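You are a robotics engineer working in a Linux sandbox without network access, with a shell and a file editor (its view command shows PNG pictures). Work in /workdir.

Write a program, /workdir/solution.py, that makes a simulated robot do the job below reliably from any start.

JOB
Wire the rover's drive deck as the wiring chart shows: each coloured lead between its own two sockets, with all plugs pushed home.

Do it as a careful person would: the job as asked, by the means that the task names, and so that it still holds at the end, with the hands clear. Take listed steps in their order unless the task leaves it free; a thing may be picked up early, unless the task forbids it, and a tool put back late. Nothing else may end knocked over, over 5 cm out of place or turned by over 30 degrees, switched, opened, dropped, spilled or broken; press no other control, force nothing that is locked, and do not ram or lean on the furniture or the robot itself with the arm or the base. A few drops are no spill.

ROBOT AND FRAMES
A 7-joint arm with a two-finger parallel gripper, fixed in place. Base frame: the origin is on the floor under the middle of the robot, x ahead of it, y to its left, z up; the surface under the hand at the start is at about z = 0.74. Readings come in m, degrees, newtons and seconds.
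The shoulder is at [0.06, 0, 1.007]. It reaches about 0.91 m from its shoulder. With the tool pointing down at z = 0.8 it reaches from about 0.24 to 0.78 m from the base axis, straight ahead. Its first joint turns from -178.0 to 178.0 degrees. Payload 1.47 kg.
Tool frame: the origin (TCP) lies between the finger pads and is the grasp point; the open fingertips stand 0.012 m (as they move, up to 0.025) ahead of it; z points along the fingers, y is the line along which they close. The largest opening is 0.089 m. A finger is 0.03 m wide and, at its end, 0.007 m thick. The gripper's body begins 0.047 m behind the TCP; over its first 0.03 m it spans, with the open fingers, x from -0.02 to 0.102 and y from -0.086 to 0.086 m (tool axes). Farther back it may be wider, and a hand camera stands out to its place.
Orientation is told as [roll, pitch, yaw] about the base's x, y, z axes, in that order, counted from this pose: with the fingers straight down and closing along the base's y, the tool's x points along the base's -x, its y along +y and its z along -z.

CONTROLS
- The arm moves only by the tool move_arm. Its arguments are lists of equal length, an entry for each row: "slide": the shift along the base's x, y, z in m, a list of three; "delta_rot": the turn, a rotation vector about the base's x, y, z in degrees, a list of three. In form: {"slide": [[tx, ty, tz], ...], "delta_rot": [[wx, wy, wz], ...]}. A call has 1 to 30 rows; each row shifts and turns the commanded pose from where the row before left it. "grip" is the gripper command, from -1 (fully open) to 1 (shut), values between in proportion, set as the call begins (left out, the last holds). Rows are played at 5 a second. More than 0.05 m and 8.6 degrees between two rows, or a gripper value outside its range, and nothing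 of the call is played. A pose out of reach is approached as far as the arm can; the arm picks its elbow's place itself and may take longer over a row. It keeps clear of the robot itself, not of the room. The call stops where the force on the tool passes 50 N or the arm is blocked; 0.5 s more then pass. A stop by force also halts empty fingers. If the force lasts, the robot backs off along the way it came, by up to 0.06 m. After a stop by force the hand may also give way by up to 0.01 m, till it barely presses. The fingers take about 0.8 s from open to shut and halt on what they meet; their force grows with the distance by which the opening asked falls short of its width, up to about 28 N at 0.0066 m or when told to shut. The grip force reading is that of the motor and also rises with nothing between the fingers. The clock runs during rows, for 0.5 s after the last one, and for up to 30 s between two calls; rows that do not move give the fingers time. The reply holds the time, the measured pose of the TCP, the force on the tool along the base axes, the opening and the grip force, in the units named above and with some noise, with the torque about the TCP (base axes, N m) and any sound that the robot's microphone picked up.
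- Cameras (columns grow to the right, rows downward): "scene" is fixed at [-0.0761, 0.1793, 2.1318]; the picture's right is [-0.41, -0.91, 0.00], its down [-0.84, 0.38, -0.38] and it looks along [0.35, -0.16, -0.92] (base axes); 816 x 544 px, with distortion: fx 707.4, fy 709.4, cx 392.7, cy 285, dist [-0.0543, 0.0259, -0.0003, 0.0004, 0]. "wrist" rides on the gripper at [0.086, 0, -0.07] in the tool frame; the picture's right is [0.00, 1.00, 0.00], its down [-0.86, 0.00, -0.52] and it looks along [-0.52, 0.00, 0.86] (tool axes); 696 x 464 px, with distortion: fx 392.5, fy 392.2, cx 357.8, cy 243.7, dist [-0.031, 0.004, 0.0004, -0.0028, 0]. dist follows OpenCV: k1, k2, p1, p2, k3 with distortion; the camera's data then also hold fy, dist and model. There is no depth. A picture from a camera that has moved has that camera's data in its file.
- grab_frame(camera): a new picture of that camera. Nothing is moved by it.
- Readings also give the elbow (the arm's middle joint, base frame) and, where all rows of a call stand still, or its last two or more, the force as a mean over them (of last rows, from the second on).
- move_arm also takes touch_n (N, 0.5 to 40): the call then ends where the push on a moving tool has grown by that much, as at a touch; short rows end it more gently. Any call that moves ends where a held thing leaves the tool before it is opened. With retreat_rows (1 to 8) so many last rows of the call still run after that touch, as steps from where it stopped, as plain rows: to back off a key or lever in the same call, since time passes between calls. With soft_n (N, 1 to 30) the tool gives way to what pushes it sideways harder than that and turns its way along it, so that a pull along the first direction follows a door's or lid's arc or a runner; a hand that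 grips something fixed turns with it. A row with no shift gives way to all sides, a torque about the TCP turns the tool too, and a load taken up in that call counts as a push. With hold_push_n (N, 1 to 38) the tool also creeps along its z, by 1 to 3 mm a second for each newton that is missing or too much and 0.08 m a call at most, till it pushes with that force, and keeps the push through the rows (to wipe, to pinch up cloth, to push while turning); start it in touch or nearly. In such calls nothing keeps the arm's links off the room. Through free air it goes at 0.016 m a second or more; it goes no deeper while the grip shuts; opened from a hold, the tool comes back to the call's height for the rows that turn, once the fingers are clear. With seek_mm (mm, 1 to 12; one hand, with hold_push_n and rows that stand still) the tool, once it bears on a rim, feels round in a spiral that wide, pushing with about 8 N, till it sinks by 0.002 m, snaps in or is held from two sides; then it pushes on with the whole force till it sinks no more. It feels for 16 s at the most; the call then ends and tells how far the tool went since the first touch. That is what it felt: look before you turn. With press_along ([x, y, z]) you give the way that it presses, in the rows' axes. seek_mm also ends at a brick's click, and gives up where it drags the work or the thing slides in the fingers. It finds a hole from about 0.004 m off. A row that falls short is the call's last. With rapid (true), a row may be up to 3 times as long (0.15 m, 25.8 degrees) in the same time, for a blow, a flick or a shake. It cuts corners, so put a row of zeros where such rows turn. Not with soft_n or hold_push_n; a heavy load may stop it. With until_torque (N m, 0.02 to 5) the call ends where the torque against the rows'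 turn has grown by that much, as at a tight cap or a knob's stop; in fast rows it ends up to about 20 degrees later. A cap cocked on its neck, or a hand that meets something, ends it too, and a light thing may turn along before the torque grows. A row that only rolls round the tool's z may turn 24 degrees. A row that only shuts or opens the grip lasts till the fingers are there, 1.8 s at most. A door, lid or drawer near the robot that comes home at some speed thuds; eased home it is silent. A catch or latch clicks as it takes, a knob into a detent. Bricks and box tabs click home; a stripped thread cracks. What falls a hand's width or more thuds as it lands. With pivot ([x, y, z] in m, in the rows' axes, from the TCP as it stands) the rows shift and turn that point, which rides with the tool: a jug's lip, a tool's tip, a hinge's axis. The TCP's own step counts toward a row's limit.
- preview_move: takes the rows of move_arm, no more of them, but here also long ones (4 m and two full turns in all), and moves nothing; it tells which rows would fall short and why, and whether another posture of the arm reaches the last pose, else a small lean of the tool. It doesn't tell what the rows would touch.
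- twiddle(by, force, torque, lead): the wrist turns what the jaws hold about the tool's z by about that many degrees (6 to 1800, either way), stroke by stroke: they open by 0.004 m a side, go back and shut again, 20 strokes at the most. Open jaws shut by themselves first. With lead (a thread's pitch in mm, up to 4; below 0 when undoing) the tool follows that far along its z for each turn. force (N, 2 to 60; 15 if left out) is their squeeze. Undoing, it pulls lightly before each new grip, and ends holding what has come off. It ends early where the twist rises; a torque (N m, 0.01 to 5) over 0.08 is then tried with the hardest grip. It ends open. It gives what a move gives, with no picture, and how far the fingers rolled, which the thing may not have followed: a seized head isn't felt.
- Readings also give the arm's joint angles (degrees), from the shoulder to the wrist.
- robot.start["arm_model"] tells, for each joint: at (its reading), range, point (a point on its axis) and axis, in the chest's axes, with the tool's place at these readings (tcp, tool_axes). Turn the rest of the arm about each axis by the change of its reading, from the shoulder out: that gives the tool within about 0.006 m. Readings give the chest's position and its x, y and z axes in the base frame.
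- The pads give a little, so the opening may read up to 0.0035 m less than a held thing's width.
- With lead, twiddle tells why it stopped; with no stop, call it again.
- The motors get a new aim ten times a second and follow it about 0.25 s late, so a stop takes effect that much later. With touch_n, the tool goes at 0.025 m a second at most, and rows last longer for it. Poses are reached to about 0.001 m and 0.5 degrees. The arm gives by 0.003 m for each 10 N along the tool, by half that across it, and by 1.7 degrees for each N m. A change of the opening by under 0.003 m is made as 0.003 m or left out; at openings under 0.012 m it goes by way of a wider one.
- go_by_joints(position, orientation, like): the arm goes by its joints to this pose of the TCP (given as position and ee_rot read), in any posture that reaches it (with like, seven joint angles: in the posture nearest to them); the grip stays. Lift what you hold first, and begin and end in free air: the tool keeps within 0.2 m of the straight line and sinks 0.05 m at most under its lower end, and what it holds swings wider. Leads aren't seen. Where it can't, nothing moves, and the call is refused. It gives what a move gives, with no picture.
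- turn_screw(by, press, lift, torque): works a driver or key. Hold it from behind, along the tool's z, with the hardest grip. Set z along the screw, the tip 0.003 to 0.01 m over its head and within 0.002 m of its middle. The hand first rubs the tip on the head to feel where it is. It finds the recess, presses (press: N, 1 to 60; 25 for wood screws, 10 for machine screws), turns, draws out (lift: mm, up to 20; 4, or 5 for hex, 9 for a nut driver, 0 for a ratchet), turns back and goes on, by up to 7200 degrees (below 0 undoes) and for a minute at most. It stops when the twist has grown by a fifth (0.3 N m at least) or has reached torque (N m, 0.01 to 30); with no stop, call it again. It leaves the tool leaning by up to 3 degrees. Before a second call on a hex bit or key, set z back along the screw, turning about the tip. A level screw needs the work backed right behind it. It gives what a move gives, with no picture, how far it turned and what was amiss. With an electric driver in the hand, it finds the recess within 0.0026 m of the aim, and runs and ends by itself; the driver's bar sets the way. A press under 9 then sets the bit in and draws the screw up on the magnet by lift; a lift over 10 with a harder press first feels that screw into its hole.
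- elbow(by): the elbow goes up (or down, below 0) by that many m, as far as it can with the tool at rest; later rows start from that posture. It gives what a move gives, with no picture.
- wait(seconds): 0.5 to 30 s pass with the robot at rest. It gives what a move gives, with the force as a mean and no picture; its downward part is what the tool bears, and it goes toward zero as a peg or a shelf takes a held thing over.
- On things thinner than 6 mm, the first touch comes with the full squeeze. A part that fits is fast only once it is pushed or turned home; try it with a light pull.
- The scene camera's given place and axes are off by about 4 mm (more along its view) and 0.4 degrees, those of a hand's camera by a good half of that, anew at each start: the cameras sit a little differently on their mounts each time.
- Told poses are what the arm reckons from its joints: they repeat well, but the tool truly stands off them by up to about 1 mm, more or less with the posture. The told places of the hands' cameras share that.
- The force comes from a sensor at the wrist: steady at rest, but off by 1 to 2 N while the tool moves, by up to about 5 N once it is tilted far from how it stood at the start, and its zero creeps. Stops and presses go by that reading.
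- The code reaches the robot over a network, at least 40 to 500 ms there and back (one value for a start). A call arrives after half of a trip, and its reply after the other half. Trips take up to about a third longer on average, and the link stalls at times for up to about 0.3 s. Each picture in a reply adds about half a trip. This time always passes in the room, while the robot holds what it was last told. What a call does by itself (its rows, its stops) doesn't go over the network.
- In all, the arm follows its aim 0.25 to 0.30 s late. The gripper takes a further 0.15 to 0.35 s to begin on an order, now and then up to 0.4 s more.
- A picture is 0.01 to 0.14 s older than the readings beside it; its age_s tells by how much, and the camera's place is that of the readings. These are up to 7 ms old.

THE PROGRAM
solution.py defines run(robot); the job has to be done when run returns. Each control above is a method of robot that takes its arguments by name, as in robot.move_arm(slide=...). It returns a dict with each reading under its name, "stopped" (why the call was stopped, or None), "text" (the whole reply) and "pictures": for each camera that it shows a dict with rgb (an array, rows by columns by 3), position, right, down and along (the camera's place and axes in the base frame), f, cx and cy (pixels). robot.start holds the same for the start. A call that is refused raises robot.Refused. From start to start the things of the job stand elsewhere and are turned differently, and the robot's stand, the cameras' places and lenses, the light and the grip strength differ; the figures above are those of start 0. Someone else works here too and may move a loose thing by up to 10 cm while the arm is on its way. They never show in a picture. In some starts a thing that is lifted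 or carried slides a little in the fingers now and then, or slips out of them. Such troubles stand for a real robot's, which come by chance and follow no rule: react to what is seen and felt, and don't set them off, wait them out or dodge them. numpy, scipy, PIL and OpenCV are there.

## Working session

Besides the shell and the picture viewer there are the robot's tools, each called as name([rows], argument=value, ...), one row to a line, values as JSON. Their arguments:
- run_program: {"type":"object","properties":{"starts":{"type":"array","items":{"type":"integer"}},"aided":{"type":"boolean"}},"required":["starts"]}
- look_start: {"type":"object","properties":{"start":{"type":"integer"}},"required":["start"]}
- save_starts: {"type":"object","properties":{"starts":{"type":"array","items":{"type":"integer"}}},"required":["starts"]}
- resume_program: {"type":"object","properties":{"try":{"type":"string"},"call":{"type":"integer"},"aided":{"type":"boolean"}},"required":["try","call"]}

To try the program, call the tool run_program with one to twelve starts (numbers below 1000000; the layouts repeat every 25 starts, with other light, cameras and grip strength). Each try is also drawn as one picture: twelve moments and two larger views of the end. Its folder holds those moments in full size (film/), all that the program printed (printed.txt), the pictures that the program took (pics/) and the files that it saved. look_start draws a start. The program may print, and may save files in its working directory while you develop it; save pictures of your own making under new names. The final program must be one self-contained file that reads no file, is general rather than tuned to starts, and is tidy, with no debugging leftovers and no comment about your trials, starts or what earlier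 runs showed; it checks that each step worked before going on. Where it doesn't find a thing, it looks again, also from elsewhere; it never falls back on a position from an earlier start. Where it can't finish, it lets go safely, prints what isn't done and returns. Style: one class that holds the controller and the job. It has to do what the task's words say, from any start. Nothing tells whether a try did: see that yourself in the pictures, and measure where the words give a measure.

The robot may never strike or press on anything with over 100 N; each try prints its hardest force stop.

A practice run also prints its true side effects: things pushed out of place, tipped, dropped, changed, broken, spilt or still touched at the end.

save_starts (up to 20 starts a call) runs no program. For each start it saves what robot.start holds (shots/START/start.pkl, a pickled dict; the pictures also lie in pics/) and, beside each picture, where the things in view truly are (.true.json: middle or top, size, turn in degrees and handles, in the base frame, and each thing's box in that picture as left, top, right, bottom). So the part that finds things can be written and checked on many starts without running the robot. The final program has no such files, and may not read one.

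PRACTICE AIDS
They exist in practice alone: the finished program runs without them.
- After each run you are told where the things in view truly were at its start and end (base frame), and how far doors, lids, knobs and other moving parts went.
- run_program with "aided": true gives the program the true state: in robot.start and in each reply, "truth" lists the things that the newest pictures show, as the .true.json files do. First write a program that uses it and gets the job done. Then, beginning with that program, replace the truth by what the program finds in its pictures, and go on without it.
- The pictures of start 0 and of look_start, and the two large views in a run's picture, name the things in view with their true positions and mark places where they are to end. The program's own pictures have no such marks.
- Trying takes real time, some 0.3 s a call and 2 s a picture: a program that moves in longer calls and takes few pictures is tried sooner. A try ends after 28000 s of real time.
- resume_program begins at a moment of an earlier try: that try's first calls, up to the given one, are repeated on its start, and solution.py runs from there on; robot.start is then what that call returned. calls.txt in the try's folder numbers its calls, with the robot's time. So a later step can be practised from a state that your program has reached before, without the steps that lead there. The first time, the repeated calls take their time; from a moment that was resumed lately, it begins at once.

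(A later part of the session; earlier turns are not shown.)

```bash
cd /workdir && cat src/d_job.py
```

```text
    def overview(self, side):
        """Looks over the table on the left (1) or right (-1) of the deck."""
        self.unwind(drawn_in(*self.viewpoint(self.deck + (.04, side * .33, -.03), .52, side * 90, 18, above=13)))
        self.views[side] = self.look()
        return self.views[side]

    def side_of(self, point):
        return 1 if point[1] > self.deck[1] else -1

    def anchor(self, colour):
        """The socket in which a lead has one end, or None."""
        return next((name for name, own in self.seated.items() if own == colour), None)

    def plugs_in(self, shot, colour, anywhere=False):
        """The loose plugs of a lead that a picture shows, the plainest first, and how plain they are together."""
        anchor = self.anchor(colour)
        centre, reach = (self.socket(anchor), .29) if anchor else (on_level(shot, (shot.lens[0, 2], 180), self.table), .34)
        fits = [locate_plug([shot], colour, lump, self.table) for lump in lumps(shot, colour, centre, reach, self.table)
                if bare(shot, level_grid(lump, .04, .04, .004)) > .55 or (anchor or anywhere) and self.room(lump[None])[0] < .03]
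        fits = sorted((fit for fit in fits if fit[1] > (.3 if anchor or anywhere else .5)), key=lambda fit: -fit[1])
        pairs = [pair for pair in itertools.combinations(fits, 2) if not anchor and one_lead(shot, colour, pair[0][0], pair[1][0])]
        fits = pairs[0] if pairs else fits[:1]
        return [plug for plug, _ in fits], sum(mark for _, mark in fits)

    def find_plugs(self, colour):
        """The loose plugs of a lead, and the picture that shows them."""
        first, anchor = self.expected.get(colour, 1), self.anchor(colour)
        finds = []
        for side in (first, -first):
            shot = self.overview(side)
            finds.append((*self.plugs_in(shot, colour), shot))
            if finds[-1][1] > (.5 if anchor else 1.1):
                break
        for yaw in (first * 50, -first * 50, first * 130, -first * 130):
            if max(find[1] for find in finds) < .5:
                self.unwind(drawn_in(*self.viewpoint(self.deck + .12 * heading(yaw), .4, yaw, 25, above=10)))
                shot = self.look()
                finds.append((*self.plugs_in(shot, colour, anywhere=True), shot))
        plugs, _, shot = max(finds, key=lambda find: find[1])
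        if not plugs:
            raise Trouble('no loose plug was found')
        self.expected[colour] = self.side_of(plugs[0])
        return plugs, shot

    # Taking a plug

    def grasp(self, colour, plug, angle):
        """How to take a plug by the back half of its body, with its pin at an angle to the fingers."""
        pin, anchor, ahead = plug_axes(plug)[:, 0], self.anchor(colour), bearing(plug[:3] - SHOULDER)
        yaw = bearing(plug[:3] - self.socket(anchor)) if anchor and pin[2] < -.8 else bearing(pin)
        yaw = yaw if abs(pin @ heading(yaw + 90)) < .2 else bearing(pin)
        yaw = ahead + np.clip(wrap(yaw - ahead), 2 - WRIST.swing, WRIST.swing - 2)
        tilt = np.degrees(np.arctan2(pin @ heading(yaw), -pin[2])) - angle
        axes = tool_axes(yaw, tilt)
        sine, _, cosine = in_tool(angle)
        for below in np.arange(.007, .001, -.0005):
            along = min(below / cosine, -HEEL)
            middle = np.array([HEEL + along, 0, FINGERTIP - (below - along * cosine) / sine]) + .001 * in_tool(angle)
            place = plug[:3] - axes @ middle
            ends = place + corners((HEEL, -HEEL), (-.016, .016), (FINGERTIP,)) @ axes.T
            if min(ends[:, 2].min() - self.table, self.room(ends).min()) > .0008:
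                break
        width = np.ptp(plug_solids(plug)[0] @ axes[:, 1])
        back = -axes @ in_tool(-38 if self.beside_plate(plug[:3]) > .015 else -np.clip(tilt, 0, 38))
        return SimpleNamespace(pose=(place, yaw, tilt), angle=angle, plug=plug, width=width, back=back,
                               before=(place + .07 * back, yaw, tilt))

    def misses_at(self, plug):
        return sum(np.linalg.norm(plug[:3] - place) < .02 for place in self.missed)

    def grasps(self, colour, plug):
        """The grasps that there is room for; first those that leave least to swivel, or steeper ones after a miss."""
        least = (0, 50, 62)[self.misses_at(plug) % 3]
        angles = sorted((30, 34, 24, 18, 44, 50, 56, 62, STEEPEST), key=lambda angle: angle < least) + [78, 89]
        return (grasp for grasp in (self.grasp(colour, plug, angle) for angle in angles)
                if -32 < grasp.pose[2] < 61 and min(self.clearance(*grasp.pose), spare_reach(*grasp.pose)) > 0)

    def best_grasp(self, colour, plug):
        """The first grasp that the hand can get to, with the way to just before it, or None."""
        place, yaw, tilt = self.pose
        for grasp in self.grasps(colour, plug):
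            grasp.off = max(np.linalg.norm(grasp.before[0] - place) / .17, abs(wrap(grasp.pose[1] - yaw)) / 35,
                            abs(grasp.pose[2] - tilt) / 40)
            direct = grasp.off < (1 if self.beside_plate(plug[:3]) > .015 else .3) and self.passable([grasp.before, grasp.pose])
            grasp.way = [grasp.before] if direct else self.route(grasp.before, grasp.pose)
            if grasp.way:
                return grasp
        return None

    def crowding(self, shot, colour, plug):
        """How much of the room that the fingers need beside a plug is taken by other leads."""
        places = corners(np.arange(-.022, .013, .002), (-.019, -.016, -.013, -.01, .01, .013, .016, .019), (-.005,))
        points = (plug[:3] + places @ turn([0, 0, plug[3]]).T)[None]
        return np.max([sample(shot, likeness(shot, other), points) for other in COLOURS if other != colour], axis=0).mean()

    def relocate(self, shots, colour, plug):
        """A plug as the last pictures show it, even if it has moved, and whether both pictures agree on it."""
        best = fit_plug(shots, colour, plug, self.table)
        near = sorted(lumps(shots[-1], colour, plug, .13, self.table), key=lambda lump: np.linalg.norm(lump - plug[:3]))
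        if best[1] < .8 and near:
            best = max(best, locate_plug(shots, colour, near[0], self.table), key=lambda fit: fit[1])
        if best[1] > .4:
            return best[0], True
        best = max([best] + [locate_plug(shots[-1:], colour, lump, self.table) for lump in near[:3]], key=lambda fit: fit[1])
        if best[1] < .35:
            raise Trouble('the plug is not where it was')
        return best[0], False

    def look_aside(self, colour, plug):
        """A near picture of a plug from beside the way that the hand will come, or None."""
        place, yaw, tilt = next(self.grasps(colour, plug), self.grasp(colour, plug, 60)).pose
        sides = [(place + .14 * UP + side * .12 * heading(yaw + 90), yaw, np.clip(tilt, 25, 42)) for side in (-1, 1)]
        for side in sorted(sides, key=lambda side: -np.linalg.norm(side[0] - self.deck)):
            goals = self.route(side if self.beside_plate(side[0]) > .01 else at_height(side, self.deck[2] + .18))
            if goals:
                self.fly(*goals, grip=grip_for(AJAR))
                return self.look()
        return None

    def close_in(self, colour, plug, shot):
        """Looks at a plug from aside and from over it, and returns its grasp with the hand just before it."""
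        for _ in range(3):
            aside = self.look_aside(colour, plug)
            if aside:
                plug, shot = self.relocate([shot, aside], colour, plug)[0], aside
            for looks in range(3):
                grasp = self.best_grasp(colour, plug)
                if grasp is None:
                    raise Trouble('the plug is out of reach')
                if looks and grasp.off < .3:
                    return grasp
                self.fly(*grasp.way, grip=grip_for(max(AJAR, grasp.width + .009)))
                ahead = self.look()
                plug, agreed = self.relocate([shot, ahead], colour, plug)
                if not agreed:
                    shot = ahead
                    break
        raise Trouble('the plug does not keep still')

    def pick_up(self, colour, grasp):
        """Closes the fingers on a plug and lifts it; if they can't get at it, they rake aside what is in their way."""
        place, yaw, tilt = grasp.pose
        self.fly(grasp.before, (place + .03 * grasp.back, yaw, tilt), grip=grip_for(max(AJAR, grasp.width + .009)))
        if self.move((place + .012 * grasp.back, yaw, tilt), grasp.pose, step=.025, touch_n=8) < .003:
            self.spread(0)
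        if not .0135 < self.state['opening'] < (.0178 if grasp.width < .0175 else .0235):
            self.press(6, [STILL] * 10, grip=grip_for(WIDEST if self.beside_plate(grasp.plug[:3]) > 0 else AJAR + .006))
            self.move(raised(self.pose, .025), grasp.before)
            self.spread(AJAR)
            raise Trouble('the fingers did not close on the plug')
        middle = (grasp.plug[:3] - self.tcp) @ self.axes * (1, 0, 1)
        self.held = SimpleNamespace(colour=colour, tip=middle + PINS[colour][0] * in_tool(grasp.angle), angle=grasp.angle, tries=0)
        self.fly(raised(grasp.pose, .04))

    def take(self, colour):
        """Finds the loose plugs of a lead and takes the handier one."""
        plugs, shot = self.find_plugs(colour)

        def cost(plug):
            grasp = self.best_grasp(colour, plug)
            return (200 * self.crowding(shot, colour, plug) + 40 * self.misses_at(plug)
                    + (grasp.angle + 2000 * grasp.width if grasp else 300))

        plug = min(plugs, key=cost) if len(plugs) > 1 else plugs[0]
        try:
            self.pick_up(colour, self.close_in(colour, plug, shot))
        except Trouble:
            self.missed.append(plug[:3])
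            raise

    # Carrying it

    def carrying(self, point, yaw, tilt, hold=None):
        """The pose that has the tip of the held plug at a point."""
        return point - tool_axes(yaw, tilt) @ (hold or self.held).tip, yaw, tilt

    def pushing(self, name, yaw, tilt):
        """The hand's poses with the held plug at a socket's mouth, and with it home and the hand given way."""
        mouth, upright = self.socket(name), swivelled(self.held, self.held.angle + tilt - SLANT)
        seat = mouth - (PINS[self.held.colour][0] - PROUD) * UP
        return [self.carrying(mouth, yaw, tilt), self.carrying(seat, yaw, tilt - SLANT, upright)]

    def entries(self, name, cord):
        """The hand's yaws and tilts for a socket, best first, with the cord to leave it towards a bearing."""
        mouth, options = self.socket(name), []
        now, trailing = self.path([self.pose])[0][1], not self.anchor(self.held.colour)
        for yaw in bearing(mouth - SHOULDER) + np.arange(-150, 151, 15):
            hand, twist = mouth + np.outer((.04, .08, .11, .14), heading(yaw)), abs(wrap(yaw + 180 - cord))
            cost = ((twist / 22) ** 2 + 25 * trailing * ramp(twist, 50, 80) + abs(yaw - now) / 40
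                    + sum(8 * ramp(segment_distance(hand, *ends), .07, .02).sum() for ends in self.arches())
                    + sum(15 * ramp(abs(wrap(yaw - old.yaw)), 50, 10) for old in self.tried[name]))
            for lean in (SLANT, 14, 19, 24, 29, 34, 40, 46):
                tilt = lean - self.held.angle
                poses = self.pushing(name, yaw, tilt)
                if tilt > -36 and min(min(self.clearance(*pose), spare_reach(*pose)) for pose in poses) > 0:
                    cramped = 12 * ramp(spare_reach(*poses[1]), .06, 0)
                    options.append((cost + cramped + lean + 4 * (lean > SLANT), yaw, tilt))
                    break
        return [option[1:] for option in sorted(options)]

    def lay_ways(self, name):
        """The bearings from a socket in which its lead's other end may be left on the table, best first."""
        mouth, colour = self.socket(name), self.held.colour
        others = [end for other, end in self.laid.items() if other != colour and len(self.open_ends(other)) == 1]

        def cost(angle):
            way = heading(angle)
            end = (mouth + SPAN * way) * (1, 1, 0) + self.table * UP
            line = mouth + np.arange(.03, .19, .01)[:, None] * way + .035 * UP
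            grasp = self.grasp(colour, np.array([*end[:2], self.table + .016, angle, 30, 0]), 30)
            return (20 * (1 - bare(self.views[self.side_of(end)], level_grid(end, .03, .03, .005), colour))
                    + 1000 * max(0, .032 - self.beside_plate(end)) + 1000 * max(0, .042 - self.room(end[None] + .02 * UP)[0])
                    + 1000 * max(0, .01 - min(self.clearance(*grasp.pose) + .009, spare_reach(*grasp.pose)))
                    + sum(30 * ramp(np.linalg.norm((end - other)[:2]), .08, .02) for other in others)
                    + sum(2 * ramp(segment_distance(line, *ends), .03, .01).sum() for ends in self.arches())
                    + sum(8 * ramp(abs(wrap(angle - old.way)), 15, 3) for old in self.tried[name])
                    + abs(angle - self.skew - fan(name)) / 2)

        return sorted(self.skew + np.sign(fan(name)) * np.arange(54, 127, 4), key=cost)

    def hoisted(self, goal):
        """The poses that lift the whole lead clear of the deck and the other leads, and take it over a pose."""
        place, yaw, tilt = self.pose
        height = self.table + .40
        return [drawn_in(*at_height((place - .04 * heading(yaw) * (tilt > 10), yaw, np.clip(tilt, -10, 10)), height)),
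                drawn_in(*at_height((*goal[:2], 0), height))]

    def leave_at(self, place):
        """Notes where the held lead's free end is to be looked for."""
        self.laid[self.held.colour], self.expected[self.held.colour] = place, self.side_of(place)

    def trail(self, name, way, yaw, tilt):
        """The poses that trail the held lead to a socket from a bearing, or None if the arm can't take them."""
        mouth, out = self.socket(name), heading(way)
        for start, lean in ((SPAN, 75), (.16, 70), (.16, 55)):
            lay = way + 180, lean - self.held.angle
            goals = [self.carrying(mouth + start * out + .17 * UP, *lay),
                     self.carrying(mouth + .03 * out + OVER_LEADS * UP, *lay),
                     self.carrying(mouth + .09 * UP, *lay), self.carrying(mouth + HOVER * UP, yaw, tilt)]
            if spare_reach(*goals[0]) > 0 and self.passable(self.hoisted(goals[0]) + goals + self.pushing(name, yaw, tilt)):
                return self.hoisted(goals[0]) + goals
        return None

    def bring_first(self, name):
        """Lifts the whole lead and trails it to a socket, so that its other end is left lying on the table."""
        for ways, yaws in ((2, 2), (10, 4)):
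            for way in self.lay_ways(name)[:ways]:
                for yaw, tilt in self.entries(name, way)[:yaws]:
                    goals = self.trail(name, way, yaw, tilt)
                    if goals:
                        self.tried[name].append(SimpleNamespace(yaw=yaw, way=way))
                        self.leave_at(self.socket(name) + SPAN * heading(way))
                        return self.fly(*goals)
            self.unwind(self.hoisted(self.pose)[0])
        raise Trouble('the socket is out of reach')

    def slackened(self, anchor, swerve=0):
        """The pose that has the held plug over the other leads and near enough to its plugged-in end."""
        _, yaw, tilt = self.pose
        out = (self.tip - self.socket(anchor)) * (1, 1, 0)
        return drawn_in(*self.carrying(self.socket(anchor) + min(.16, np.linalg.norm(out)) * unit(out) + OVER_LEADS * UP,
                                       yaw + swerve, min(tilt, 10)))

    def bring_second(self, name, anchor):
        """Carries a plug whose other end is plugged in to its socket, keeping the cord slack."""
        mouth = self.socket(name)
        cord = bearing(self.socket(anchor) - mouth)
        for (yaw, tilt), swerve in itertools.product(self.entries(name, cord)[:14], (0, 40, -40)):
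            goals = [self.slackened(anchor, swerve), self.carrying(mouth + OVER_LEADS * UP, yaw, tilt),
                     self.carrying(mouth + HOVER * UP, yaw, tilt)]
            if self.passable(goals + self.pushing(name, yaw, tilt)):
                self.tried[name].append(SimpleNamespace(yaw=yaw, way=cord))
                return self.fly(*goals)
        raise Trouble('the socket is out of reach')

    def put_back(self):
        """Lays the held plug down on the table beside the deck, so that it can be taken afresh."""
        anchor, tilt = self.anchor(self.held.colour), min(50, 75 - self.held.angle)
        if anchor:
            spots = [(self.socket(anchor) + (SPAN + .015) * heading(way), way) for way in self.lay_ways(anchor)]
        else:
            spots = [(self.deck + (.13, side * y, 0), 0) for y in (.42, .37, .32, .27) for side in (1, -1)]
            spots.sort(key=lambda spot: -bare(self.views[self.side_of(spot[0])],
                                              level_grid(spot[0] - (.13, 0, DECK_HEIGHT), .16, .03, .005)))
        for spot, yaw in spots:
            down = self.carrying(np.array([*spot[:2], self.table + .003]), yaw, tilt)
            over = drawn_in(down[0] - (.08 if anchor else .18) * heading(yaw) + .17 * UP, yaw, min(tilt, 20))
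            goals = ([self.slackened(anchor)] if anchor else self.hoisted(over)) + [over, raised(down, .03)]
            if self.clearance(*raised(down, .004)) > 0 and self.passable(goals):
                self.leave_at(spot)
                self.fly(*goals)
                self.move(down, touch_n=5)
                break
        self.let_go()

    def let_go(self):
        self.held = None
        self.spread(max(AJAR, self.state['opening'] + .006))
        self.move(raised(self.pose, .035), step=.02)
        self.rise()

    # Setting it in

    def sight_socket(self, name):
        """A socket's mouth, moved onto the line of sight in which its ring shows."""
        shot, mouth = self.look(), self.socket(name)
        ring, _ = ring_centre(shot, mouth, .004)
        if ring is None:
            return mouth
        sight = unit(ring - shot.place)
        seen = shot.place + sight * ((mouth - shot.place) @ sight)
        return seen if np.linalg.norm(seen - mouth) < .0025 else mouth

    def press(self, force, slides, turns=None, **options):
        return self.play(slides, turns, hold_push_n=force, press_along=[0, 0, -1], **options)

    def swivel(self, lean, yaw, mouth):
        """With the pin's tip in the mouth, eases the fingers and moves them on till the plug stands upright."""
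        ahead, pivot = heading(yaw), pivot_of(self.held)
        self.press(13, [STILL] * 2 + [.001 * ahead] * 5)
        if self.tip[2] > mouth[2] - .001:
            self.press(13, [STILL] * 3, seek_mm=6)
        self.press(13, [STILL] * 5, grip=grip_for(self.state['opening'] - .003))
        goal = (self.tcp + self.axes @ pivot) @ ahead + travel_for(lean)
        for _ in range(3):
            left = goal - (self.tcp + self.axes @ pivot) @ ahead
            if left < .0012:
                break
            left += max(-.003, (7 + self.force @ ahead) / 2000)
            count = int(left / .002) + 1
            self.press(13, [ahead * left / count] * count + [STILL] * 2)
        left = goal - (self.tcp + self.axes @ pivot) @ ahead
        self.held = swivelled(self.held, lean - np.degrees(left / LEVER[0]))
        self.press(10, [STILL] * 5, grip=grip_for(0), soft_n=1)

    def rock_home(self, yaw, clicks):
        """Pushes hard with the plug leaning a little to one side and the other, until it snaps."""
        for lean in (2, SLANT, 10, -5):
            change = lean - self.held.angle - self.pose[2]
            if abs(change) > 4.5:
                count = int(abs(change) / 2.5) + 1
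                self.press(14, [STILL] * count, [-heading(yaw + 90) * change / count] * count,
                           pivot=(self.tip - self.tcp).tolist())
            if self.clicks <= clicks:
                self.press(35, [STILL] * 7, soft_n=1)
            if self.clicks > clicks:
                return

    def stir(self, mouth, yaw):
        """Draws the pin out and takes it round the mouth, to shove away a cord that lies under the plug."""
        self.press(2, [STILL] * 4, soft_n=1)
        self.fly(raised(self.pose, mouth[2] + .004 - self.tip[2]), step=.005)
        ring = [mouth + .002 * UP + min(.012, .004 + angle / 12000) * heading(yaw + angle) for angle in range(0, 451, 45)]
        self.move(*(self.carrying(point, yaw, SLANT - self.held.angle) for point in ring), touch_n=10)

    def wrench(self):
        readings = []
        for _ in range(3):
            self.note(self.robot.wait(seconds=.5))
            readings.append([*self.force, *self.state['moment']])
        return np.mean(readings, axis=0)

    def feel_tip(self, level):
        """With the pin's tip pressed on a block's top, tells from the force and the moment how the plug sits in the fingers."""
        pressed, axes, depth = self.wrench(), self.axes, level - self.tcp[2]
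        self.move(raised(self.pose, .018))
        fx, fy, fz, mx, my, _ = pressed - self.wrench()
        tip = np.array([(depth * fx - my) / max(fz, 1), (mx + depth * fy) / max(fz, 1), depth]) @ axes
        if fz < 12 or np.linalg.norm(tip - self.held.tip) > .025 or abs(tip[1]) > .006:
            raise Trouble('something other than the pin bears on the deck')
        old, new = self.held.tip - pivot_of(self.held), tip - pivot_of(self.held)
        self.held.angle += np.degrees(np.arctan2(new[0], new[2]) - np.arctan2(old[0], old[2]))
        self.held.tip = tip * (1, .5, 1)

    def set_in(self, mouth, yaw, planned):
        """One go at feeling the held plug into a socket and pushing it home; tells whether it snapped."""
        lean = self.held.angle + planned if self.held.angle + planned > SLANT + 5 else SLANT
        short = (.002 - .0025 * np.sin(np.radians(lean))) * (lean > SLANT)
        landing = self.carrying(mouth + .003 * UP - short * heading(yaw), yaw, lean - self.held.angle)
        self.fly(raised(landing, .015))
        if self.move(landing, touch_n=6) > .012:
            raise Trouble('something is in the way of the plug')
        clicks, inside = self.clicks, False
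        if lean > SLANT:
            self.swivel(lean, yaw, mouth)
            inside = self.tip[2] < mouth[2] - .0035
        if self.clicks <= clicks and not inside:
            self.press(28, [STILL] * 3, seek_mm=6, soft_n=1)
            inside = 'sank' in str(self.state['stopped'])
        if self.clicks <= clicks and not inside:
            self.press(24, [STILL] * 6)
            inside = self.tip[2] < mouth[2] - .0055
        if self.clicks <= clicks and np.linalg.norm((self.tip - mouth)[:2]) > .012:
            raise Trouble('the pin slid away from the socket')
        if self.clicks <= clicks and inside:
            self.rock_home(yaw, clicks)
        if self.clicks > clicks:
            return True
        if inside:
            self.stir(mouth, yaw)
        else:
            self.feel_tip(mouth[2])
        return False

    def plug_in(self, name):
        """From just over a socket, sets the held plug in and lets go of it."""
        _, yaw, planned = self.pose
        mouth = self.sight_socket(name)
        try:
            if not any(self.set_in(mouth, yaw, planned) for _ in range(2)):
                raise Trouble('the plug did not go home')
        except Trouble:
            self.move(raised(self.pose, HOVER), step=.015)
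            self.disentangle()
            raise
        self.press(2, [STILL] * 4, soft_n=1)
        self.seated[name], self.seats[name] = self.held.colour, self.pose[1] + 45 * (self.state['opening'] > .019)
        self.let_go()

    def unplug(self, name):
        """Takes a plug out of its socket again."""
        colour, middle = self.seated[name], np.array([-.004, 0, FINGERTIP - .004])
        seat = self.socket(name) - (PINS[colour][0] - PROUD) * UP
        for twist, angle in itertools.product((0, 180, 90, -90), (12, 0, 24)):
            hold = SimpleNamespace(colour=colour, tip=middle + PINS[colour][0] * in_tool(angle), angle=angle, tries=0)
            pose = self.carrying(seat, self.seats[name] + twist, -angle, hold)
            goals = self.clearance(*pose, name) > 0 and self.route(raised(pose, OVER_LEADS), pose, skip=name)
            if goals:
                break
        else:
            raise Trouble('the plugged-in end is out of reach')
        self.fly(*goals, raised(pose, .04), grip=grip_for(AJAR + .004))
        if self.move(pose, touch_n=12) < .004:
            self.spread(0)
        if not .0135 < self.state['opening'] < .0235:
            self.seats[name] += 90
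            self.let_go()
            raise Trouble('the fingers did not close on the plugged-in end')
        self.held, self.pops = hold, self.pops + 1
        del self.seated[name]
        self.move(raised(pose, .012), step=.002)
        self.fly(raised(pose, HOVER))
        self.disentangle()
```

```bash
cd /workdir && cat src/e_run.py && cat build.sh && cat ed.py && cat dev3.py && cat show.py
```

```text
    # The job

    def survey(self):
        """Finds the deck, reads the chart, and notes on which side of the deck each lead lies."""
        self.find_deck()
        self.read_chart()
        self.gauge_deck()
        shots = {side: self.overview(side) for side in (-1, 1)}
        for colour in COLOURS:
            self.expected[colour] = max(shots, key=lambda side: self.plugs_in(shots[side], colour)[1])

    def order(self):
        """The leads from the ends of the hub inwards, so that no cord comes to lie over an empty socket of the hub."""
        return sorted(self.plan, key=lambda colour: (abs(HUB[self.plan[colour][0]][1]) < .05,
                                                     -abs(OUTER[self.plan[colour][1]][1])))

    def open_ends(self, colour):
        return [name for name in self.plan[colour] if name not in self.seated]

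    def next_lead(self):
        """The lead whose turn it is, or None; the hub's ends come first, and a lead that keeps failing waits."""
        due = ([colour for colour in self.order() if len(self.open_ends(colour)) == 2]
               + [colour for colour in reversed(self.order()) if len(self.open_ends(colour)) == 1])
        rounds = {colour: len(self.troubles[colour]) // 7 for colour in due}
        return min((colour for colour in due if rounds[colour] < 3), key=rounds.get, default=None)

    def wire_end(self, colour):
        """Plugs in one more end of a lead; if its free end can't be had, the other comes out and is set in afresh."""
        if self.held and (self.held.colour != colour or self.held.tries >= 2):
            self.put_back()
        if not self.held:
            self.misses[colour] += 1
            if self.misses[colour] % 4 == 0 and self.anchor(colour):
                self.unplug(self.anchor(colour))
            else:
                self.take(colour)
            if self.held.angle > STEEPEST:
                self.put_back()
                self.take(colour)
            self.misses[colour] = 0
        self.held.tries += 1
        name, anchor = self.open_ends(colour)[0], self.anchor(colour)
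        if anchor:
            self.bring_second(name, anchor)
        else:
            self.bring_first(name)
        self.plug_in(name)

    def check_seats(self):
        """Looks at the deck from three sides, and forgets the plugs whose sockets show empty."""
        for yaw in (-70, 0, 70):
            self.unwind(drawn_in(*self.viewpoint(self.deck, .4, yaw, 25)))
            shot = self.look()
            for name in list(self.seated):
                if socket_empty(shot, self.socket(name), self.seated[name]):
                    self.troubles[self.seated.pop(name)].append('it came out again')
        self.pops = self.heard['pop']

    def wire(self):
        """Plugs in end after end, trying again in other ways where something goes wrong."""
        while colour := self.next_lead():
            try:
                if self.held or self.heard['pop'] <= self.pops:
                    self.wire_end(colour)
                if self.heard['pop'] > self.pops or not self.next_lead():
                    self.check_seats()
            except (Trouble, self.robot.Refused) as trouble:
                self.troubles[colour].append(trouble)

    def withdraw(self):
        """Leaves the hand empty and clear of everything."""
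        for step in (self.put_back, self.let_go, self.rise):
            with contextlib.suppress(Trouble, self.robot.Refused):
                if self.held or step == self.rise:
                    step()

    def run(self):
        try:
            self.survey()
        except (Trouble, self.robot.Refused) as trouble:
            print(f'Nothing is wired: {trouble}.')
            return
        self.wire()
        self.withdraw()
        for colour in self.plan:
            for name in self.open_ends(colour):
                print(f'The {colour} lead is not in socket {name}: {self.troubles[colour][-1]}.')


def run(robot):
    Wiring(robot).run()
#!/bin/bash
# build.sh [main file]: with a main file builds the development version, without it the final one
cd /workdir
if [ -n "$1" ]; then cat src/[a-e]_*.py devtail.py $1 > solution.py; else cat src/[a-e]_*.py > solution.py; fi
python3 -m py_compile solution.py && wc -l solution.py
import re
def sub(f, a, b):
    f = 'src/' + f if '/' not in f and not f.startswith('dev') else f
    s = open(f).read(); assert s.count(a) == 1, (f, a, s.count(a)); open(f, 'w').write(s.replace(a, b))
def meth(f, name, new):
    f = 'src/' + f
    s = open(f).read()
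    m = re.search(r'\n    def %s\(self.*?(?=\n\n    def |\n\n    # |\n\n    @|\n\n\ndef |\n*\Z)' % name, s, re.S); assert m, name
    open(f, 'w').write(s[:m.start()] + '\n' + new.strip('\n') + s[m.end():])
A, B, C, D, E = 'a_geo.py', 'b_see.py', 'c_arm.py', 'd_job.py', 'e_run.py'
import pickle,glob,time,os,sys,numpy as np
np.set_printoptions(precision=4,suppress=True,linewidth=180)
exec(compile(''.join(open(f).read() for f in sorted(glob.glob('/workdir/src/[a-e]_*.py'))),'src','exec'))
class FakeRobot:
    def grab_frame(s,camera): return {'pictures':{'wrist':s.q},'text':''}
def load(f):
    "returns a Wiring in the state of that picture, the shot and the record"
    q=pickle.load(open(f,'rb'))
    if q['rgb'] is None: q['rgb']=cv2.imread(f[:-4]+'.png')[...,::-1].copy()
    r=FakeRobot(); r.q=q
    r.start=dict(position=q['tcp'],ee_rot=Rotation.from_matrix(q['R']@tool_axes(180,0).T).as_euler('xyz',degrees=True),force=[0,0,0],moment=[0,0,0],text='',opening=q.get('opening',.016))
    r.start['joint angles']=[0]*7
    w=Wiring(r)
    if 'deck' in q:
        w.mount,w.white,w.deck,w.skew,w.chart,w.seated=[q[k] for k in('mount','white','deck','skew','chart','seated')]; w.found_deck=w.white is not None
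        w.held=SimpleNamespace(**q['held']) if q['held'] else None
    return w,w.look(),q
def true_plug(q,colour,near,r=.06):
    P=[x for x in q['truth'] or [] if x['name']==colour+' plug' and np.linalg.norm(np.array(x['centre'])-near)<r]
    return min(P,key=lambda x:np.linalg.norm(np.array(x['centre'])-near)) if P else None
import sys,re
# show.py run [from [to]] : compact log
f=sys.argv[1]; a=int(sys.argv[2]) if len(sys.argv)>2 else 0; b=int(sys.argv[3]) if len(sys.argv)>3 else 10**9
n=0
for l in open(f'/workdir/runs/{f}/log.txt'):
    m=re.match(r'  (\d+) t',l)
    if m: n=int(m.group(1))
    if re.match(r'  File|    [a-z ~^]{2}|Trace|During|$',l) and not l.startswith('     pv'): continue
    if a<=n<=b: print(re.sub(r'(?<=[ \[-])0\.(?=\d)','.',l.rstrip()).replace(', ',' ').replace(' J','')[:210])
```

```bash
cd /workdir && cat src/b_see.py
```

```text
def cover(shot, solids):
    """A mask of the pixels that the convex hulls of some sets of points take up."""
    mask = np.zeros(shot.rgb.shape[:2], np.uint8)
    for points in solids:
        if ((points - shot.place) @ shot.axes[:, 2]).min() > .01:
            cv2.fillConvexPoly(mask, cv2.convexHull(project(shot, points).astype(np.int32)), 1)
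    return mask.astype(np.float32)


def finger_solids(opening):
    """Hulls round the two fingers and their knuckles, in the tool frame."""
    tip = FINGERTIP + .002 - .012 * (opening / .089) ** 2
    inner = opening / 2 - .001
    parts = [np.vstack([corners((-.017, .017), (inner, inner + .011), (tip,)),
                        corners((-.017, .017), (inner, inner + .026), (tip - .035, tip - .07))]),
             corners((-.02, .02), (inner, inner + .042), (tip - .042, tip - .08))]
    return [part * (1, side, 1) for part in parts for side in (-1, 1)]


def table_white(shot):
    """The colour of the grey table, which fills most of the picture."""
    pixels = shot.rgb[shot.clear > .5][::7]
    grey = (np.ptp(pixels, axis=1) < .22 * pixels.max(1)) & (pixels.max(1) > .2)
    return np.median(pixels[grey], axis=0)


def develop(shot, white):
    """Adds hue, saturation, value and the table's brightness nearby, all with the table taken as neutral."""
    shot.ceiling = 1 / white.max()
    rgb = np.minimum(shot.rgb / white, shot.ceiling).astype(np.float32)
    _, shot.tint, shot.value = cv2.split(cv2.cvtColor(rgb, cv2.COLOR_RGB2HSV))
    bare = (shot.tint < .18) * (shot.value > .5) * (shot.value < min(1.35, .9 * shot.ceiling)) * shot.clear + 1e-3
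    size = (int(np.clip(.07 * shot.lens[0, 0] / shot.range, 35, 151)),) * 2
    shot.ground = cv2.blur(bare * np.clip(shot.value, .5, 1.35), size) / cv2.blur(bare, size)
    burnt = np.maximum(shot.rgb / white, (shot.rgb > .985) * 1.8 * shot.ground[..., None])
    shot.hsv = cv2.cvtColor(burnt.astype(np.float32), cv2.COLOR_RGB2HSV)


def likeness(shot, colour):
    """How much each pixel looks like a lead of this colour, from 0 to 1."""
    if colour not in shot.maps:
        if COLOURS[colour] is None:
            span = np.maximum(np.minimum(1.9 * shot.ground, shot.ceiling) - shot.ground, .15)
            found = ramp((shot.value - shot.ground) / span, .2, .6) * ramp(shot.tint, .24, .16)
        else:
            hue, saturation, value = cv2.split(shot.hsv)
            low, high, usual = COLOURS[colour]
            off = np.abs(wrap(hue - (low + high) / 2)) - (high - low) / 2
            found = ramp(off, 2.5, -1.5) * ramp(saturation, .35 * usual, .7 * usual) * ramp(saturation * value, .08, .2)
        shot.maps[colour] = (found * shot.clear).astype(np.float32)
    return shot.maps[colour]


def outline(shot, pixels, solids, blur):
    """How far each pixel lies inside the picture of some convex solids, from 0 to 1."""
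    inside = np.zeros(len(pixels))
    for points in solids:
        hull = cv2.convexHull(project(shot, points).astype(np.float32))[:, 0].astype(float)
        normals = unit((np.roll(hull, -1, 0) - hull)[:, ::-1] * (1, -1))
        beyond = (pixels @ normals.T - (hull * normals).sum(1)).max(1)
        inside = np.maximum(inside, np.clip(.5 - (beyond - BLEED) / blur, 0, 1))
    return inside


def plug_solids(plug, parts=(BODY, SLEEVE, STUB)):
    axes = plug_axes(plug)
    return [plug[:3] + part @ axes.T for part in parts]


def patch_round(shot, colour, point):
    """Pixels round a point, how much they look like the colour, how far they count, and pixels to a metre."""
    scale = shot.lens[0, 0] / max((point - shot.place) @ shot.axes[:, 2], .05)
    reach, step = .036 * scale, max(1, int(scale / 1100))
    offsets = np.mgrid[-int(reach):int(reach) + 1:step, -int(reach):int(reach) + 1:step].reshape(2, -1).T
    pixels = offsets[np.hypot(*offsets.T) < reach] + project(shot, point).astype(int)
    pixels = pixels[((pixels >= 0) & (pixels < shot.rgb.shape[1::-1])).all(1)]
    at = pixels[:, 1], pixels[:, 0]
    others = np.max([likeness(shot, other)[at] for other in COLOURS if other not in (colour, 'white')], axis=0)
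    weight = shot.clear[at] * (1 - shot.mimics[colour][at]) * (1 - .6 * others)
    return pixels.astype(float), likeness(shot, colour)[at], weight, scale, step


def fit_plug(shots, colour, guess, table):
    """The pose of a loose plug that best explains the pictures, and how well it does so, up to 1."""
    units = np.array([.001, .001, .001, 4, 4, 8])
    plug = np.array(guess, float)
    for blur, flat in ((.005, False), (.0016, False), (.0016, True)):
        if flat and (abs(plug[4]) > 8 or plug[2] > table + .0115):
            break
        patches = [patch_round(shot, colour, plug[:3]) for shot in shots]

        def misfit(change, start=plug, patches=patches, blur=blur, flat=flat):
            trial = start + change * units
            solids = plug_solids(trial)
            errors = [(outline(shot, pixels, solids, max(blur * scale, 2)) - like) * weight * step * 1100 / scale
                      for shot, (pixels, like, weight, scale, step) in zip(shots, patches)]
            length, radius = PINS[colour]
            lowest = min(solids[0][:, 2].min(), trial[2] - (length - radius) * np.sin(np.radians(trial[4])) - radius) - table
            firm = 300 if flat else 1 if len(shots) > 1 else 3
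            afloat = firm * np.arcsinh(lowest / .008) if len(shots) > 1 else lowest / .0003
            return np.concatenate(errors + [[min(lowest, 0) / .0007, afloat, firm * trial[4] / 60, firm * trial[5] / 20]])

        plug = plug + units * least_squares(misfit, np.zeros(6), jac=slopes(misfit), max_nfev=12,
                                            xtol=1e-2, ftol=1e-3).x
    marks = []
    for shot, (pixels, like, weight, scale, step) in zip(shots, patches):
        body, tail = (outline(shot, pixels, plug_solids(plug, parts), 1) for parts in ((BODY,), (SLEEVE, STUB)))
        rim = outline(shot, pixels, plug_solids(plug, (BODY * (1.4, 1.7, 1.7),)), 1) * (1 - body) * (1 - tail)
        tail = tail * (1 - body)
        fill, spill, cord = ((like * weight) @ part / (weight @ part + 1) for part in (body, rim, tail))
        seen = min(weight @ body / (.024 * .016), weight @ rim / (.024 * .016)) * (step / scale) ** 2
        marks.append((fill - spill - .5 * max(0.0, .5 - cord)) * ramp(seen, .2, .55))
    return plug, float(min(marks))


def locate_plug(shots, colour, lump, table):
    """The best fit of a plug, lying, tail up or standing, to a lump of its colour in the last picture."""
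    sight = unit(lump - shots[-1].place)
    fits = []
    for dip in (0, 30, 65):
        rest = table + max(.008, .003 + .021 * np.sin(np.radians(dip)))
        heights = rest + (np.arange(0, .05, .004) if len(shots) > 1 else np.zeros(1))
        plugs = np.array([(*(lump + sight * (z - lump[2]) / sight[2]), yaw, dip, 0) for z in heights for yaw in range(0, 360, 10)])
        spine = plugs[:, None, :3] - np.arange(-.008, .032, .003)[:, None] * plug_axes(plugs.T)[:, None, :, 0]
        score = sum(sample(shot, cv2.blur(likeness(shot, colour), (3, 3)), spine).mean(1) for shot in shots)
        fits.append(fit_plug(shots, colour, plugs[score.argmax()], table))
        if fits[-1][1] > .85 or fits[-1][1] < .2:
            break
    return max(fits, key=lambda fit: fit[1])


def slopes(function, step=.15):
    """The Jacobian of a function by steps that are wide enough to see past the pixel grid."""
    def jacobian(at):
        here = function(at)
        return np.stack([(function(at + step * way) - here) / step for way in np.eye(len(at))], axis=1)
    return jacobian


def lumps(shot, colour, centre, reach, table):
    """Where patches of a colour that could be plugs show on the table, within reach of a point."""
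    grid = level_grid(np.array([centre[0], centre[1], table + .009]), reach, reach, .0015)
    like = sample(shot, likeness(shot, colour) * (1 - shot.mimics[colour]), grid)
    lump = cv2.GaussianBlur(like, (0, 0), 4) * (cv2.blur(like, (35, 35)) < .42)
    found = []
    while lump.max() > .45 and len(found) < 6:
        found.append(grid[np.unravel_index(lump.argmax(), lump.shape)])
        lump[np.linalg.norm(grid - found[-1], axis=-1) < .026] = 0
    return found


def bare(shot, points, colour=None):
    """How much of a two-dimensional array of points shows bare table, or else the lead of one colour."""
    plain = ((shot.tint < .2) * (np.abs(shot.value / shot.ground - 1) < .3) * shot.clear).astype(np.float32)
    if colour:
        plain = np.maximum(plain, cv2.dilate(likeness(shot, colour), np.ones((5, 5))))
    return sample(shot, plain, points).mean()


def one_lead(shot, colour, first, second):
    """Whether two plugs are joined by a cord of their colour, which other leads may cross."""
    if not .03 < np.linalg.norm(first[:3] - second[:3]) < .31:
        return False
    cord = cv2.dilate((likeness(shot, colour) > .25).astype(np.uint8), np.ones((13, 13)))
    columns, rows = np.clip(project(shot, [first[:3], second[:3]]).astype(int), 0, np.array(cord.shape[::-1]) - 1).T
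    return len(set(cv2.connectedComponents(cord)[1][rows, columns])) == 1


def socket_empty(shot, mouth, colour):
    """Whether a picture shows a socket's ring, and no plug over it."""
    body = sample(shot, likeness(shot, colour), level_grid(mouth + PROUD * UP, .006, .006, .002)).mean()
    return body < .2 and ring_centre(shot, mouth, .002)[1] > .045


def chart_points(pose, across, along):
    """Points on the chart's face; its pose is x, y of the middle of its foot, z of the table, and its bearing."""
    pose = np.asarray(pose)[..., None, :]
    angle, lean = np.radians(pose[..., 3]), np.radians(CHART.lean)
    back = along * np.sin(lean)
    return np.stack([pose[..., 0] + back * np.cos(angle) - across * np.sin(angle),
                     pose[..., 1] + back * np.sin(angle) + across * np.cos(angle),
                     pose[..., 2] + along * np.cos(lean)], -1)


def drawn(pose, places):
    """Where the chart draws places of the deck."""
    places = np.asarray(places)
    return chart_points(pose, places[:, 1], CHART.middle + CHART.squeeze * places[:, 0])


def find_chart(shot, near):
    """The chart's pose, from the green, amber and blue blocks that it draws, and how well they match."""
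    def match(poses, blur, step):
        total = 0
        for x0, x1, y0, y1, colours in BLOCKS[:3]:
            places = corners(np.arange(x0 - .012 + step / 2, x1 + .012, step), np.arange(y0 - .012 + step / 2, y1 + .012, step))
            inside = (places[:, 0] > x0) & (places[:, 0] < x1) & (places[:, 1] > y0) & (places[:, 1] < y1)
            like = sample(shot, maps[colours, blur], drawn(poses, places))
            total = total + (like[:, inside].mean(1) - like[:, ~inside].mean(1)) / 3
        return total

    maps = {(colours, blur): cv2.GaussianBlur(np.minimum(1, sum(likeness(shot, c) for c in colours)), (0, 0), blur)
            for *_, colours in BLOCKS[:3] for blur in (4, 1)}
    poses = corners(near[0] + np.arange(-.09, .14, .012), near[1] + np.arange(-.25, .25, .012), near[2:3], range(-30, 31, 5))
    pose = poses[match(poses, 4, .012).argmax()]
    units = np.array([[.005, 0, 0, 0], [0, .005, 0, 0], [0, 0, 0, 2]])
    best = minimize(lambda change: -match((pose + change @ units)[None], 1, .003)[0], np.zeros(3), method='Nelder-Mead',
                    options={'initial_simplex': np.vstack([np.zeros(3), np.eye(3)]), 'xatol': .05})
    return pose + best.x @ units, -best.fun


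def read_dots(shot, pose, sockets):
    """Which socket the chart gives to each colour, or None unless each dot plainly has its own colour."""
    spread = corners((-.003, 0, .003), (-.003, 0, .003))
    dots = np.array([drawn(pose, np.array(place) + spread) for place in sockets.values()])
    if sample(shot, shot.clear, dots).min() < .99:
        return None
    pale = ramp(sample(shot, shot.tint, dots), .26, .18) * ramp(sample(shot, shot.value, dots), .7, .9)
    votes = np.array([(sample(shot, likeness(shot, colour), dots) if COLOURS[colour] else pale).mean(1)
                      for colour in COLOURS])
    rows, columns = linear_sum_assignment(-votes)
    if np.sort(votes[rows, columns])[1] < .5:
        return None
    return dict(zip(COLOURS, (list(sockets)[column] for column in columns)))
```

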